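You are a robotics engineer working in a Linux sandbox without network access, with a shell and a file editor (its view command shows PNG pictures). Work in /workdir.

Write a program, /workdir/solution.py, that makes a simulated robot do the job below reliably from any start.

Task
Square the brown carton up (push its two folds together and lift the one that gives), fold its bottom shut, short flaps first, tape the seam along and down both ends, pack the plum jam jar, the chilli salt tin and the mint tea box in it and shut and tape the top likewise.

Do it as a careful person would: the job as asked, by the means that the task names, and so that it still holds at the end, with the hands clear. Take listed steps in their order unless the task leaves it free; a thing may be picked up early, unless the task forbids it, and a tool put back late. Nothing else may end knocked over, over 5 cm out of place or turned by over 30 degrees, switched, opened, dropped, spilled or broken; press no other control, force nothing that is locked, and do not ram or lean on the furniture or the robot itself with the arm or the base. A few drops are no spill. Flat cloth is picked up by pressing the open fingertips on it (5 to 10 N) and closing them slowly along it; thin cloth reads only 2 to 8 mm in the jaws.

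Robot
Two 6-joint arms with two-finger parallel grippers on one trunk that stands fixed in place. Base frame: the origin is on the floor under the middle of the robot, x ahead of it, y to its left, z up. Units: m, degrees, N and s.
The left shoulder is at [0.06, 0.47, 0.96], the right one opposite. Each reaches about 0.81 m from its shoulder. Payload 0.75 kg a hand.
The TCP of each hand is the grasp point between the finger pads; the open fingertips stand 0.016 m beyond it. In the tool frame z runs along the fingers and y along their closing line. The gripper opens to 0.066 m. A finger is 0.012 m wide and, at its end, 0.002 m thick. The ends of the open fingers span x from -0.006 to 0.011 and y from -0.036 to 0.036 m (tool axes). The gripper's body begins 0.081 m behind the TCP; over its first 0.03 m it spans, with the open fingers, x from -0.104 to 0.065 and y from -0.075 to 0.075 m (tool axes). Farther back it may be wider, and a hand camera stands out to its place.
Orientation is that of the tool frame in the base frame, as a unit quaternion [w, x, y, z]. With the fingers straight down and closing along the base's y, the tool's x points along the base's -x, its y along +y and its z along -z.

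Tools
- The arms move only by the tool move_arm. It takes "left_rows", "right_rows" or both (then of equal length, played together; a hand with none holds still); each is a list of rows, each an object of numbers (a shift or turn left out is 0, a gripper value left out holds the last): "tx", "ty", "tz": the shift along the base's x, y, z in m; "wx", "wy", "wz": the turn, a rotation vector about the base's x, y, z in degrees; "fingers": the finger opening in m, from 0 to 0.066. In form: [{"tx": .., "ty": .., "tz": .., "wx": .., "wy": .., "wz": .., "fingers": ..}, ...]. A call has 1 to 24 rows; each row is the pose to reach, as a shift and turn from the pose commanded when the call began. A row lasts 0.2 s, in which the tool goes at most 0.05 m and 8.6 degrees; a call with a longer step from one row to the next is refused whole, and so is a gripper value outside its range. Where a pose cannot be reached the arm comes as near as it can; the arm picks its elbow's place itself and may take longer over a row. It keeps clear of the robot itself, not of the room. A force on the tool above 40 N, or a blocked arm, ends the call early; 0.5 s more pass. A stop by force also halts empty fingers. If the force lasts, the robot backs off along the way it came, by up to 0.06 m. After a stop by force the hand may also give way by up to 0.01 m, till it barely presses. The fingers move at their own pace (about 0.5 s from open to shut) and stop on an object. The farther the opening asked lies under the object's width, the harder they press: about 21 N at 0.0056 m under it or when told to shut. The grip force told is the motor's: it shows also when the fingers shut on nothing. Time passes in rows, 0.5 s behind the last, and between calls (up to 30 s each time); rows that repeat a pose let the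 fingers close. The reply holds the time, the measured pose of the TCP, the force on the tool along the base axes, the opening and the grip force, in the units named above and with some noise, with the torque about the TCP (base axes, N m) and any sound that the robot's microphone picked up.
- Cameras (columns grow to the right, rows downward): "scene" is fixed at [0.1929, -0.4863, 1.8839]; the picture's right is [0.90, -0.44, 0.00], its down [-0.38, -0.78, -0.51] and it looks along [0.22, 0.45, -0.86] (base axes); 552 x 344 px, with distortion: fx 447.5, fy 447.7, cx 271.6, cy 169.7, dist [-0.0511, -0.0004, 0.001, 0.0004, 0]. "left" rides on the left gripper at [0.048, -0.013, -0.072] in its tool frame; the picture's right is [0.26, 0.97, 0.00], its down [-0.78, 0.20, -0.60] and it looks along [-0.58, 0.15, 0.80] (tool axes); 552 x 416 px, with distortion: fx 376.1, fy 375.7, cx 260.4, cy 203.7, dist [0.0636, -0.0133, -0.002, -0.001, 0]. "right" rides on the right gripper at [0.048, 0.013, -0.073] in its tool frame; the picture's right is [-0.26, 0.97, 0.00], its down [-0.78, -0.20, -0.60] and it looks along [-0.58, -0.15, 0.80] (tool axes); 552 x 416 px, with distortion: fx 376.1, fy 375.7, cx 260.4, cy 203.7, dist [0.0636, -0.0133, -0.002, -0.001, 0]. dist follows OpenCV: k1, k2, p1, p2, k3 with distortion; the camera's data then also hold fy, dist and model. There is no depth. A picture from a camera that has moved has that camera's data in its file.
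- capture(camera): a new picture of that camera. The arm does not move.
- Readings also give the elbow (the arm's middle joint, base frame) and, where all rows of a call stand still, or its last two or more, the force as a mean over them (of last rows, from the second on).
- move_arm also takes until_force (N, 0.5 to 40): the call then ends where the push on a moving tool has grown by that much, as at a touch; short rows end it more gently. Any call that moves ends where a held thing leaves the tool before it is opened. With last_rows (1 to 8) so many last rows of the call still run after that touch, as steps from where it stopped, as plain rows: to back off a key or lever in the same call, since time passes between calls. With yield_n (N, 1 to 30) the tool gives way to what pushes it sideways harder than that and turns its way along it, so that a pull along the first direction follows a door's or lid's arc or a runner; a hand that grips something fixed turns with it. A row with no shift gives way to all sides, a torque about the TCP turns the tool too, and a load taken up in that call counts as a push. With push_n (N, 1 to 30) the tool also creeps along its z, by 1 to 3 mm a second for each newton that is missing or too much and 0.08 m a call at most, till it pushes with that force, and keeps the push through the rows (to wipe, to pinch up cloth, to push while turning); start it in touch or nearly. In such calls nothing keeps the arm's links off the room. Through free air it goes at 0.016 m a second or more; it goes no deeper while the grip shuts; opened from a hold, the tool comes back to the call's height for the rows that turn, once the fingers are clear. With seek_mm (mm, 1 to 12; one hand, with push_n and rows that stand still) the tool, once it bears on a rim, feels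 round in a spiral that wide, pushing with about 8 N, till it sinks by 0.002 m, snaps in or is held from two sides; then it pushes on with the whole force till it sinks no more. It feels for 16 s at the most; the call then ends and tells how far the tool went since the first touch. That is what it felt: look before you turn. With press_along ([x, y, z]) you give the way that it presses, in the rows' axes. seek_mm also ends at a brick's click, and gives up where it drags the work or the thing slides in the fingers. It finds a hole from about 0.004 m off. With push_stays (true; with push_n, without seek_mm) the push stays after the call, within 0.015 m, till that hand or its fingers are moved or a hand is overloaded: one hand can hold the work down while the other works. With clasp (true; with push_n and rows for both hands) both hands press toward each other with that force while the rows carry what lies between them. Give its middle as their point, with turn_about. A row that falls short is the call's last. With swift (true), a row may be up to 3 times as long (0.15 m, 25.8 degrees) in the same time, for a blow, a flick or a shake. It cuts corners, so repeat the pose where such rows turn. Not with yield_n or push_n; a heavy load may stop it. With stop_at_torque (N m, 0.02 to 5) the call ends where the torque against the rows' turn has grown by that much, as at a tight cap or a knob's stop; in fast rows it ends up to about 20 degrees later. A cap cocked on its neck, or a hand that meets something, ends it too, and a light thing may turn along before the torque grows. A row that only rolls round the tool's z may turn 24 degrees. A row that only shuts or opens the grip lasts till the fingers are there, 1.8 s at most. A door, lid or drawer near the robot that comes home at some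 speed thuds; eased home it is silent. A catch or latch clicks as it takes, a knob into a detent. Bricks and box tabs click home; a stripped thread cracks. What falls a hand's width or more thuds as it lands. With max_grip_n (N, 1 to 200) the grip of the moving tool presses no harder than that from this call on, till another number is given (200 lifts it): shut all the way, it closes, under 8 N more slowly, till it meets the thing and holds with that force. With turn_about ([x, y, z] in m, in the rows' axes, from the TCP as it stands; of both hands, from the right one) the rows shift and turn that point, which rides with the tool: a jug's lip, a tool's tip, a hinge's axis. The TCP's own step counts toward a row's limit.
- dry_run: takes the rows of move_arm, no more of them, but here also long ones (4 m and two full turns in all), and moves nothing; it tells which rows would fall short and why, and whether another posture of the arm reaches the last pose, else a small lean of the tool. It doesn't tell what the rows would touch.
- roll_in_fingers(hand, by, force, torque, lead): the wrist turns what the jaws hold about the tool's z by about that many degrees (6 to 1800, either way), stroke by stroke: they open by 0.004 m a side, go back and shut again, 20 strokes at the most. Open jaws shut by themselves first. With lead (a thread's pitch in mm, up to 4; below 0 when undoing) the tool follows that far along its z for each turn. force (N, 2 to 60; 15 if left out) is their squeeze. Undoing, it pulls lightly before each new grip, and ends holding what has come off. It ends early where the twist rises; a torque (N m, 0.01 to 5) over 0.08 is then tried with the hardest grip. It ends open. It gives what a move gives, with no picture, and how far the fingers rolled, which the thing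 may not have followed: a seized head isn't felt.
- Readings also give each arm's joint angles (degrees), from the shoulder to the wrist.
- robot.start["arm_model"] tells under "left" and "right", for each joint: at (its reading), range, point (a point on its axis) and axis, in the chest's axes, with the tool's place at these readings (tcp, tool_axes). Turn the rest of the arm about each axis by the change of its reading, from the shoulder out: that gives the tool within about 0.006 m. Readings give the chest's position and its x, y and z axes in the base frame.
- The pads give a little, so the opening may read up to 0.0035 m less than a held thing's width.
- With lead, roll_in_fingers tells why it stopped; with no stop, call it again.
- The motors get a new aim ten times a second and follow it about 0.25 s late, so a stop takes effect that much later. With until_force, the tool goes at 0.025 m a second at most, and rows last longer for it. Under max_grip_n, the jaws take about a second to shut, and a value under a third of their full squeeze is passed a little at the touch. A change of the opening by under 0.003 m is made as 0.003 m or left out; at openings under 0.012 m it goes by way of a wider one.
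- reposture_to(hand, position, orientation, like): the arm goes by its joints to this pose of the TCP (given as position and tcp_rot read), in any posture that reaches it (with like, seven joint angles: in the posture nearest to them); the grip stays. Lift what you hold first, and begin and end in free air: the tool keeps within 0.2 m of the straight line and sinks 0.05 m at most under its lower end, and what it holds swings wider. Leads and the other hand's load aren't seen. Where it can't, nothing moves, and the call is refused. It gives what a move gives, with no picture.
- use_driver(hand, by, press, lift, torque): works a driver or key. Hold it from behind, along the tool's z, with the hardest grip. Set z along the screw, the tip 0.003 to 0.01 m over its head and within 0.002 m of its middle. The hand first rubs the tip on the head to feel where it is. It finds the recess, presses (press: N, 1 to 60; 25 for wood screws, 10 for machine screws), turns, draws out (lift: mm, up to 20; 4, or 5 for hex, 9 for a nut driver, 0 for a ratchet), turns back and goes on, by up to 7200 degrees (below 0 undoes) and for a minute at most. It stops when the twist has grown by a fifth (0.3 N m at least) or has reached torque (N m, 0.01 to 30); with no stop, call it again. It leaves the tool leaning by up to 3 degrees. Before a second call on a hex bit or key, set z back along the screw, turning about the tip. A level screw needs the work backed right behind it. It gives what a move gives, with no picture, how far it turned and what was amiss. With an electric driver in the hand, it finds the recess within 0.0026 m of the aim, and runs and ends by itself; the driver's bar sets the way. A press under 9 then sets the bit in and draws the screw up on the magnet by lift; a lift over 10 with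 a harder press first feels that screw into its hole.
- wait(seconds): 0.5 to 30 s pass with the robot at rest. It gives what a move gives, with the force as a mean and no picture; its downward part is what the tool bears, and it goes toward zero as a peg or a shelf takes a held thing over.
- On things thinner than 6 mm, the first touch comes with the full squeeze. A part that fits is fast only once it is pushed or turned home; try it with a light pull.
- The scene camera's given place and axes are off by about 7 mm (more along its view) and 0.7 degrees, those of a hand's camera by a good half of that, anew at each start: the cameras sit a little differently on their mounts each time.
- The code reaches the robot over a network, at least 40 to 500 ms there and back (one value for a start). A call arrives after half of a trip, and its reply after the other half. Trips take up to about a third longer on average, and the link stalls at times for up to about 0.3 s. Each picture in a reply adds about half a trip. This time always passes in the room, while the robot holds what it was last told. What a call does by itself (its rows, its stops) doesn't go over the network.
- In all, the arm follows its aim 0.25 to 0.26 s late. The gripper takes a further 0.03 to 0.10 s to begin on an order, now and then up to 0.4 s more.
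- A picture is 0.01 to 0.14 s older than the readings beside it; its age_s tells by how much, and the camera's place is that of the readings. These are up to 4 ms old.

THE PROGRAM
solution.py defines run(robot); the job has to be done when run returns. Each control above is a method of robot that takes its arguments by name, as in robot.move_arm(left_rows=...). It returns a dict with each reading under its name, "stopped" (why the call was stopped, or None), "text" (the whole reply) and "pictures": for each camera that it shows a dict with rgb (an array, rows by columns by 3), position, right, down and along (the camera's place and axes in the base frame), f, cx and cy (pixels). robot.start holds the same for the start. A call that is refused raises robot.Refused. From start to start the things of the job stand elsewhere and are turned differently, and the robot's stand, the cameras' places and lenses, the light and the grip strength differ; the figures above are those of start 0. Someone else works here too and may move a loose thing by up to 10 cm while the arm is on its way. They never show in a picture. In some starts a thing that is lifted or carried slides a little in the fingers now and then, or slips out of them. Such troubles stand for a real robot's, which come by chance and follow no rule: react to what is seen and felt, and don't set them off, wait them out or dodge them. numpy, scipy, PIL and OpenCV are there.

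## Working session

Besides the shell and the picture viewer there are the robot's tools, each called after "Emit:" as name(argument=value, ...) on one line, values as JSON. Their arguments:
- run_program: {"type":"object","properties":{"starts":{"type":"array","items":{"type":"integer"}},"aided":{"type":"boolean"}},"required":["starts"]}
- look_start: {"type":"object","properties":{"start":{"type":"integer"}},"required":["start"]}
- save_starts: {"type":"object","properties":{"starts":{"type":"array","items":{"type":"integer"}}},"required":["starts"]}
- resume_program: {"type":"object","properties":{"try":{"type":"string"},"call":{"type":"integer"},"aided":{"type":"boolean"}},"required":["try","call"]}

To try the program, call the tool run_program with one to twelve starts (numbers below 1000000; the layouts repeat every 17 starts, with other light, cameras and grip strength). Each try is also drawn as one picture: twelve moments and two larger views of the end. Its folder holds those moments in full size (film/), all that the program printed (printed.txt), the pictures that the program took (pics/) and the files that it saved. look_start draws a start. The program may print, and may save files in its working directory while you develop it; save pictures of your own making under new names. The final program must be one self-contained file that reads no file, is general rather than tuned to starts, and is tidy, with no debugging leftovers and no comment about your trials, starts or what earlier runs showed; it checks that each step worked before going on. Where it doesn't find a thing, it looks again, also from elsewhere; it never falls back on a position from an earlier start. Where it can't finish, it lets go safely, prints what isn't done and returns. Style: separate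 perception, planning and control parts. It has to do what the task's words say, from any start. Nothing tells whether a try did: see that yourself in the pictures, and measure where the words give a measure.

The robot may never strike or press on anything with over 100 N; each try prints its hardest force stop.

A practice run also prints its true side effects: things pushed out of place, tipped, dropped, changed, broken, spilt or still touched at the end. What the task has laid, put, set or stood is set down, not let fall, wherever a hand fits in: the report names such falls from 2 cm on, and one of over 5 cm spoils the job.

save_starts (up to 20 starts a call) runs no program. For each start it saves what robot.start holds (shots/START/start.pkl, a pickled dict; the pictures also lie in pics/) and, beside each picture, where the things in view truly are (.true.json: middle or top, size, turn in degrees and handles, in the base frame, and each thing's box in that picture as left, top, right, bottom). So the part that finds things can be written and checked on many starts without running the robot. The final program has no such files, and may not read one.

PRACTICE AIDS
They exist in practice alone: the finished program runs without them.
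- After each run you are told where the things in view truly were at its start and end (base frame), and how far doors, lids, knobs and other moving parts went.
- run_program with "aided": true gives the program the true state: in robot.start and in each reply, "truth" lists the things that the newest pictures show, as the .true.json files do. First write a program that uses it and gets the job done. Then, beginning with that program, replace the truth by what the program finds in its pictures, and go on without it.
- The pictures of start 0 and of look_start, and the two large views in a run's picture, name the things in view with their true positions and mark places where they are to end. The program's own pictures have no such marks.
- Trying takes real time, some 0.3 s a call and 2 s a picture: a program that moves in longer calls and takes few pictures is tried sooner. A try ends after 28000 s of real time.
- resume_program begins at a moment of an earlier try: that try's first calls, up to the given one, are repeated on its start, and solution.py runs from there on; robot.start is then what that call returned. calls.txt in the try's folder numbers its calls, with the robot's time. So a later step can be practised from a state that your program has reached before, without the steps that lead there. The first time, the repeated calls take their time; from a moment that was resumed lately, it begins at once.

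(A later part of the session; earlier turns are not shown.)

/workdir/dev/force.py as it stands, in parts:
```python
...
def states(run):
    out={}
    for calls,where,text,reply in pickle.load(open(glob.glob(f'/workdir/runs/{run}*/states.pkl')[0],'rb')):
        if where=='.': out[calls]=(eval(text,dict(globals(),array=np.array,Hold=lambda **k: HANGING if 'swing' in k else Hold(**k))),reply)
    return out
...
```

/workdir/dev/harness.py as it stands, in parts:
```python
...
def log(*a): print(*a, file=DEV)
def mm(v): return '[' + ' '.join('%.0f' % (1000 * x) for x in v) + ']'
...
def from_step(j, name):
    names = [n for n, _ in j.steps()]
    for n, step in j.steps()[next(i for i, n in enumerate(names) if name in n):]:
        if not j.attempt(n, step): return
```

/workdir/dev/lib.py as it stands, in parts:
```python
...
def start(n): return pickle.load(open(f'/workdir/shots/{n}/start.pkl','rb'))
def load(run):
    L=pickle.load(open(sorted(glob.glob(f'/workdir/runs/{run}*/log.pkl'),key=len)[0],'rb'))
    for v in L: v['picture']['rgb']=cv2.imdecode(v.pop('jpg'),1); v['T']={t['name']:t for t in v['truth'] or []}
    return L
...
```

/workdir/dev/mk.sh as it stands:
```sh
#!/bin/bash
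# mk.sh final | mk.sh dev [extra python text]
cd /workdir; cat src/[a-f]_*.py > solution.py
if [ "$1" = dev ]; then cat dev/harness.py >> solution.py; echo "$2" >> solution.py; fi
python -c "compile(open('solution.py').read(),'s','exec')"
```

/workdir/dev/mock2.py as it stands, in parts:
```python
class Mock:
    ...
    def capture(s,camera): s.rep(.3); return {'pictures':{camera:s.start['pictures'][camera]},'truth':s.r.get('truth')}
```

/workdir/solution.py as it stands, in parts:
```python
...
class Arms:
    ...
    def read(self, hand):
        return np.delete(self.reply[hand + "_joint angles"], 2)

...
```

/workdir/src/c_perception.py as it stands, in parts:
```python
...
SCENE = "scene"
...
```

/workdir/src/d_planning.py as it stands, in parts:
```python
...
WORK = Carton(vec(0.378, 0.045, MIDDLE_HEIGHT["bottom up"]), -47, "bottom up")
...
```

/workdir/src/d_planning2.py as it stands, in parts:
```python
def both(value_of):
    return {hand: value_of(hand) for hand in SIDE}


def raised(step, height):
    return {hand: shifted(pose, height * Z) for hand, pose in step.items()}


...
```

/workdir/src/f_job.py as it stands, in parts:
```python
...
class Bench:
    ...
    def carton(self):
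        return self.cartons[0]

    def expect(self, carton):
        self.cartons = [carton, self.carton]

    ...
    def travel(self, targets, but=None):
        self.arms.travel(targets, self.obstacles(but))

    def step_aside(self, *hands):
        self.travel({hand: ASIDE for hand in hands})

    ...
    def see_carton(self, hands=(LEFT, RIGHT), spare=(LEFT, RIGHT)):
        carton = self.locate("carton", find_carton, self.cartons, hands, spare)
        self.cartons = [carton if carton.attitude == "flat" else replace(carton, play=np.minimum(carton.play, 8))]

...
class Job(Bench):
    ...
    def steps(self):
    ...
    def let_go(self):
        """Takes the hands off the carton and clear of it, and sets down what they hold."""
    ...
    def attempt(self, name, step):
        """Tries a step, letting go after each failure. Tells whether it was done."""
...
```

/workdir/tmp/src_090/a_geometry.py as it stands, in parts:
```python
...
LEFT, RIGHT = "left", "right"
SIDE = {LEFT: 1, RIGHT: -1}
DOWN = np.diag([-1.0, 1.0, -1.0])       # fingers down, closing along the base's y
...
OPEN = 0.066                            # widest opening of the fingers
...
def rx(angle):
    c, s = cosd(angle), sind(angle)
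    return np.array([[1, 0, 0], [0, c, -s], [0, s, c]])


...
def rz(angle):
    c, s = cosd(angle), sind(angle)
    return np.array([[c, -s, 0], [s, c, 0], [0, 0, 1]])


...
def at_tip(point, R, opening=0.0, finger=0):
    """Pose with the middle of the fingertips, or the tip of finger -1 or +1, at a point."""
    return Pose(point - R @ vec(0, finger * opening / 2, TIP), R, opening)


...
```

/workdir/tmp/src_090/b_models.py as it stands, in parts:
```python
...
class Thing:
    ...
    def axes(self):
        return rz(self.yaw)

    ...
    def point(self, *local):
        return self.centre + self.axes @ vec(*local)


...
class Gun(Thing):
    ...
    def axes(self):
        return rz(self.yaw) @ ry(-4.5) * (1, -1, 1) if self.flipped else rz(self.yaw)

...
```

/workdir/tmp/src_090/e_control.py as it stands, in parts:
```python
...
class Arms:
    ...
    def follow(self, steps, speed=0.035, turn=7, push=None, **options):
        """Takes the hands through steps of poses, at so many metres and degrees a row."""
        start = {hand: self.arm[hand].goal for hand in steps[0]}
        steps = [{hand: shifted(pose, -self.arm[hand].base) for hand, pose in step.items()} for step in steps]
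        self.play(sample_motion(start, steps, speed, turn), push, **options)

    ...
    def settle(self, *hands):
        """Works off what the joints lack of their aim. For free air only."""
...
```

```bash
cd /workdir; grep -n "CODE" -B8 -A14 dev/harness.py | tail -60; grep -n "turn_over" runs/089_start265/dev.txt | cut -c1-200 | head -24
```

```text
126-def spy(name, text):
127-    f = globals()[name]
128-    def g(*a):
129-        out = f(*a); log('  =', name, text(a, out)); return out
130-    globals()[name] = g
131-spy('find_roller', lambda a, o: f'{mm(o[0] - a[1])} {o[1]:.2f}')
132-spy('find_seam', lambda a, o: f'{1000 * (o[0].centre - a[1].centre) @ a[1].axes[:, 0]:.1f} {o[0].yaw - a[1].yaw:.1f} {o[1]:.2f}')
133-spy('find_bare', lambda a, o: {k: int(v) for k, v in o.items()})
134:SUBST, RESUME, CODE, WATCH = False, None, None, False
135-_run, _init = run, Job.__init__
136-def init(s, robot): _init(s, robot); robot.job = s
137-Job.__init__ = init
138-def run(robot):
139-    r = Rec(robot)
140-    try:
141-        global RESUME
142-        if isinstance(RESUME, list):
143-            def gap(c):
144-                reply = [x for x in pickle.load(open(f'/workdir/runs/{c[0]}/states.pkl', 'rb')) if x[0] == c[1]][-1][3]
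145-                return abs(reply['t'] - r.start['t']) + sum(np.abs(np.subtract(reply[h + '_joint angles'], r.start.get(h + '_joint angles', reply[h + '_joint angles']))).sum() for h in SIDE)
146-            RESUME = min(RESUME, key=gap); log('RESUME', RESUME)
147-        if RESUME:
148-            j = Job(r) if 'left_joint angles' in r.start else None
149-            calls, where, text, reply = [x for x in pickle.load(open(glob.glob(f'/workdir/runs/{RESUME[0]}/states.pkl')[0], 'rb')) if x[0] == RESUME[1]][-1]
150-            if j is None: r.start = r.last = reply; j = Job(r)
151:            restore(j, text.replace(', sure=True', '').replace(', sure=False', ''), reply); r.calls = calls; CODE(j)
152:        elif CODE: CODE(Job(r))
153-        else: _run(r)
154-    except Exception as e:
155-        log(traceback.format_exc() if not isinstance(e, Trouble) else repr(e)); print('EXC', '/'.join(f.name for f in traceback.extract_tb(e.__traceback__) if f.name != 'g'), repr(e))
156-    r.save(); pickle.dump(STATES, open('states.pkl', 'wb'))
157-def from_step(j, name):
158-    names = [n for n, _ in j.steps()]
159-    for n, step in j.steps()[next(i for i, n in enumerate(names) if name in n):]:
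160-        if not j.attempt(n, step): return
239:> 253 t=426 turn_over pic 78
241:> 256 t=426 turn_over/centre_carton pic 81
242:   257 turn_over step_aside n16 L lack[1 -1 -1] F[1 1 1] w66 R lack[-0 -2 1] F[2 0 1] w66  | [381 46 864] -50.0 bot 0 [94 ? 91 ?] 
246:   264 turn_over follow n4 L lack[0 2 -4] F[-0 -0 0] w66 R lack[1 -2 1] F[1 1 2] w0   
247:   265 turn_over settle n1 L lack[3 -0 2] F[-8 2 0] w66 R lack[-0 -0 -0] F[-0 3 -2] w0   
248:   266 turn_over settle n1 L lack[-0 -1 5] F[5 -2 0] w66   
249:   267 turn_over settle n1 L lack[0 -1 -2] F[5 -3 -2] w66 R lack[0 -0 1] F[-0 -2 0] w0   
250:   268 turn_over follow n3 L lack[5 0 0] F[6 4 -1] w66 R lack[0 2 1] F[-6 -9 2] w0  | [378 46 864] -48.2 bot 0 [94 94 91 90] 
251:   269 turn_over follow n2 L lack[5 -1 2] F[3 3 -2] w66 R lack[-0 2 2] F[-5 -3 -2] w0  | [378 46 871] -48.0 bot 0 [94 94 91 90] 
252:   270 turn_over follow n8 L lack[1 3 -2] F[5 2 -2] w66 R lack[1 -1 -1] F[-1 0 -2] w0  | [354 34 875] -27.6 bot 0 [94 94 91 90] 
253:   271 turn_over follow n5 L lack[3 3 -1] F[4 3 -2] w66 R lack[2 -0 1] F[-2 -4 -2] w0  | [355 32 886] -27.0 bot 0 [94 94 91 90] 
254:   272 turn_over follow n6 L lack[3 2 1] F[-2 5 0] w66 R lack[0 -1 -2] F[-2 -2 -2] w0  | [358 30 890] -26.4 bot 0 [94 94 91 90] 
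255:   273 turn_over follow n5 L lack[2 2 -2] F[-3 4 2] w66 R lack[-0 0 -1] F[-1 -3 0] w0  | [365 26 887] -29.1 bot 0 [94 94 91 90] 
256:   274 turn_over follow n4 L lack[1 2 -3] F[0 5 4] w65 R lack[-2 1 -3] F[-1 -3 0] w0  | [370 24 886] -31.0 bot 0 [94 94 91 90] 
257:   275 turn_over follow n5 L lack[1 2 -4] F[-1 4 4] w65 R lack[-2 -0 -1] F[-2 -4 0] w0  | [378 19 885] -33.4 bot 0 [94 94 91 90] 
258:   276 turn_over follow n5 L lack[0 2 -3] F[-2 4 3] w66 R lack[-2 -0 -1] F[-1 -3 2] w0  | [386 13 882] -36.4 bot 0 [94 94 90 90] 
259:   277 turn_over follow n6 L lack[-0 5 -20] F[-2 6 17] w66 R lack[-2 -0 -1] F[-2 -2 2] w0  | [389 11 882] -34.9 bot 0 [100 94 90 90] 
260:   278 turn_over follow n5 L lack[0 0 0] F[-1 -0 2] w66 R lack[0 0 0] F[-0 0 -1] w0  | [389 8 880] -35.6 bot 0 [97 93 90 90] !stopped in row 5 (left hand): the force on the tool passed its limit a
261:TROUBLE turn_over a move was cut short: stopped in row 5 (left hand): the force on the tool passed its limit at 48 N (the readings are from after the stop); the commanded pose is now the measured 
267:> 283 t=480 turn_over pic 84
271:> 290 t=488 turn_over/centre_carton pic 89
293:> 314 t=523 turn_over pic 95
295:> 317 t=523 turn_over/centre_carton pic 98
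317:> 341 t=558 turn_over pic 104
```

```bash
cd /workdir; cat > tmp/t_hold.py <<'EOF'
def ends(carton, gap, z, spec):
    return both(lambda hand: at_tip(carton.point(0, SIDE[hand] * (0.111 + gap), z), carton.axes @ rx(-(90 - spec[hand][0]) * SIDE[hand]) @ rz(spec[hand][1]) @ DOWN, spec[hand][2]))
LD, RD = (45, -90, OPEN), (45, 90, OPEN)
VARS = (((30, 90, OPEN), RD), ((15, 90, OPEN), RD), ((30, -90, OPEN), RD), (LD, (30, 90, OPEN)), (LD, (45, 90, 0.0)), ((30, 90, 0.0), RD), (LD, (30, 90, 0.0)), (LD, (48, 20, 0.0)), ((30, 90, OPEN), (30, 90, OPEN)))
def CODE(j):
    jar = [t for t in j.arms.robot.start['truth'] if 'jar' in str(t.get('name', t))] if 0 else None
    if abs(j.arms.robot.start['left_joint angles'][0] - MARK[0]) + abs(j.arms.robot.start['right_joint angles'][0] - MARK[1]) > 0.15:
        return from_step(j, 'finding')
    for n, step in j.steps()[:4]:
        if not j.attempt(n, step): return
    arms = j.arms
    def true():
        arms.robot.capture(camera=SCENE); return arms.robot.tc
    for spec in VARS:
        spec = dict(zip(SIDE, spec)); P = lambda c, gap: ends(c, gap, -0.014, spec)
        try:
            j.see_carton(()); c = j.carton; t0 = true(); sign = 1 if (c.centre - WORK.centre) @ c.axes[:, 0] > 0 else -1
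            j.travel(raised(P(c, 0.035), 0.03)); arms.follow([P(c, 0.012)], speed=0.02); arms.settle(LEFT, RIGHT)
            press = both(lambda hand: c.axes @ Y * -8 * SIDE[hand])
            arms.follow([P(c, 0)], speed=0.008, push=press)
            up = replace(c, centre=c.point(0, 0, 0.025)); arms.follow([P(up, 0)], speed=0.008, push=press); t2 = true()
            m = replace(c, centre=c.point(-0.02 * sign, 0, 0.025), yaw=-47); arms.follow([P(m, 0)], speed=0.008, push=press); t1 = true()
            m = replace(m, centre=m.centre - 0.025 * Z); arms.follow([P(m, 0)], speed=0.008, push=press)
            arms.follow([P(m, 0.012)], speed=0.005); arms.follow([raised(P(m, 0.04), 0.06)]); j.expect(m)
            log('VARIANT', spec, 'asked', -20 * sign, 'got', mm((t2.centre - t0.centre) @ c.axes), mm((t1.centre - t0.centre) @ c.axes))
            j.step_aside(LEFT, RIGHT)
        except Trouble as e:
            log('VARIANT', spec, 'failed', e); j.let_go()
EOF
python - <<'EOF'
import pickle,glob
s=pickle.load(open('runs/094_start277/states.pkl','rb'))
print(s[0][0], s[0][3]['left_joint angles'], s[0][3]['right_joint angles'])
import os
print(os.listdir('runs/094_start277'), os.listdir('shots')[:50])
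EOF
sed -n 1,60p dev/harness.py | cut -c1-190
```

```text
0 [51.2, 13.3, 0.0, 78.3, 0.0, 89.6, 51.0] [59.8, 9.1, 0.0, 76.4, 0.1, 95.8, 59.5]
['film', 'dev.txt', 'calls.txt', 'solution.py', 'printed.txt', 'pics', 'log.pkl', 'film.png', 'states.pkl'] ['219', '3', '256', '248', '251', '245', '184', '212', '239', '227', '243', '230', '233', '255', '8', '225', '231', '5', '202', '204', '207', '213', '217', '253', '9', '2', '210', '11', '13', '6', '203', '211', '14', '237', '252', '201', '221', '249', '223', '205', '235', '220', '200', '218', '234', '244', '215', '229', '238', '257']


# ---- development harness ----
import pickle, traceback, glob, os, time, sys, functools
np.set_printoptions(precision=4, suppress=True, linewidth=250)
DEV = open('dev.txt', 'w', buffering=1)
def log(*a): print(*a, file=DEV)
def mm(v): return '[' + ' '.join('%.0f' % (1000 * x) for x in v) + ']'
def ints(v): return '[' + ' '.join('?' if x is None else '%.0f' % x for x in v) + ']'
def true_carton(T, like):
    g = lambda n: T.get('brown carton ' + n)
    l, r, f = g('left wall'), g('right wall'), T.get('brown carton')
    if not (l or r): return None
    w, sign = (l, 1) if l else (r, -1)
    if w['centre'][2] < .755:
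        yaw = heading(-vec(*w['axis'])); return Flat(vec(*w['centre'][:2], TABLE) - rz(yaw) @ vec(0, .105 * sign, 0), yaw)
    if l and r: a, b = vec(*l['centre']), vec(*r['centre']); c = (a + b) / 2; yaw = wrap(heading(a - b) - 90)
    elif f: yaw = wrap(f['yaw'] + 90); c = vec(*w['centre']) - rz(yaw) @ Y * .107 * sign
    else: return None
    l = w
    att = 'lying' if abs(l['axis'][2]) < .7 else 'upright' if l['axis'][2] * UPSIGN > 0 else 'bottom up'
    names = dict(lying=('bottom', 'top', ('left', 'right', 'front', 'back')), upright=('top', 'bottom', ('left', 'right', 'back', 'front')))
    up, lo, ws = names['upright' if att == 'upright' else 'lying']
    fl = lambda e, d: tuple((g(f'{w} {e} flap') or {}).get('now', x if like else None) for w, x in zip(ws, d))
    sh = (90 - l['now']) * (-1 if att == 'upright' else 1)
    return Carton(c, yaw, att, sh, fl(up, getattr(like, 'upper', (0,) * 4)), fl(lo, getattr(like, 'lower', (0,) * 4)), getattr(like, 'play', (0,) * 4))
UPSIGN = -1
def true_gun(T):
    g = T.get('red tape gun')
    if g: return Gun(vec(*g['centre']) + rz(g['yaw']) @ vec(.1415, -.0505 * (-1 if g['tilt'] > 130 else 1), 0), g['yaw'], g['tilt'] > 130)
def true_item(T, i):
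    if i.name in T: return Standing(vec(*T[i.name]['centre'][:2], T[i.name]['foot_top_z'][1]), wrap(T[i.name]['yaw'], 90), i)
def show(t):
    if t is None: return 'None'
    s = f'{mm(t.centre)} {t.yaw:.1f}'
    if getattr(t, 'flipped', 0): s += ' flipped'
    return s + (f' {t.attitude[:3]} {t.shear:.0f} {ints(t.upper)}' if isinstance(t, Carton) else '')
class Rec:
    def __init__(s, robot):
        s.r = robot; s.start = robot.start; s.Refused = robot.Refused; s.log = []; s.truth = {}; s.fresh = {}; s.calls = 0; s.last = robot.start; s.job = None; s.where = []; s.shown = ''; s.
    def see(s, r):
        if r.get('truth'): s.fresh.update({t['name']: t for t in r['truth']}); s.truth.update(s.fresh); s.tc = true_carton(s.fresh, None) or getattr(s, 'tc', None)
    def __getattr__(s, name):
        def call(**k):
            try: r = getattr(s.r, name)(**k)
            except s.Refused as e: log('   REFUSED', name, e); s.calls += 1; raise
            s.calls += 1
            if name == 'capture':
                s.see(r); p = r['pictures'][k['camera']]
                s.log.append(dict(camera=k['camera'], picture={a: b for a, b in p.items() if a != 'rgb'}, jpg=cv2.imencode('.png', p['rgb'])[1], reply={a: b for a, b in s.last.items() if a n
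            else:
                s.last = r; s.fresh = {}; s.see(r)
                odd = [l[:170] for l in r['text'].split('\n') if not l.startswith(('left_', 'right_', 'chest', 't:', 'left joints', 'right joints', 'stops so'))]
                s.odd = ' '.join(odd).replace('heard: ', '')
                if odd and name != 'move_arm': log('   !', r['t'], odd)
            return r
        return call
    def save(s): pickle.dump(s.log, open('log.pkl', 'wb'))
def state(j):
    with np.printoptions(precision=9, threshold=10 ** 9, linewidth=10 ** 6):
```

```bash
cd /workdir; sed -i '/jar = \[t for/d' tmp/t_hold.py; echo 'MARK = (51.2, 59.8)' >> tmp/t_hold.py; dev/mk.sh dev ""; OMP_NUM_THREADS=1 timeout 500 python dev/m1.py 9 2 | tail -5; dev/mk.sh dev "$(cat tmp/t_hold.py)"; python -c "import ast;ast.parse(open('solution.py').read())"; cp -r src tmp/src_095
```

```text
9 t [4, 63, 91, 230, 270, 302, 323, 344, 364, 514, 514, 518] calls 266 cpu 14 {'take_gun/t:cartonr': -1, 'grip_handle:gunl': -1, 'take_gun:cartonr': -1, 'take_gun:backl': 6, 'lay:hands': 2, 'tape_near_end:hands': 5, 'tape_seam:hands': 9, 'put_gun/t:cartonr': -2, 'put_gun:cartonr': -2, 'release_handle:gunl': 10, 'turn_over:jointl': 10, 'set_down:cartonr': -2, 'shut_top:hands': 11, 'put_gun:backl': 7}
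2 t [5, 65, 93, 231, 271, 303, 323, 346, 369, 518, 518, 522] calls 267 cpu 14 {'lay_out:jointr': 8, 'feel_table:thingsr': 8, 'take_gun/t:cartonr': -1, 'grip_handle:gunl': -2, 'take_gun:cartonr': -1, 'lay:hands': 2, 'tape_near_end:hands': 5, 'tape_seam:hands': 9, 'put_gun/t:cartonr': -2, 'put_gun:cartonr': -2, 'release_handle:gunl': 10, 'turn_over:jointl': 10, 'set_down:cartonr': -2, 'shut_top:hands': 11}
```

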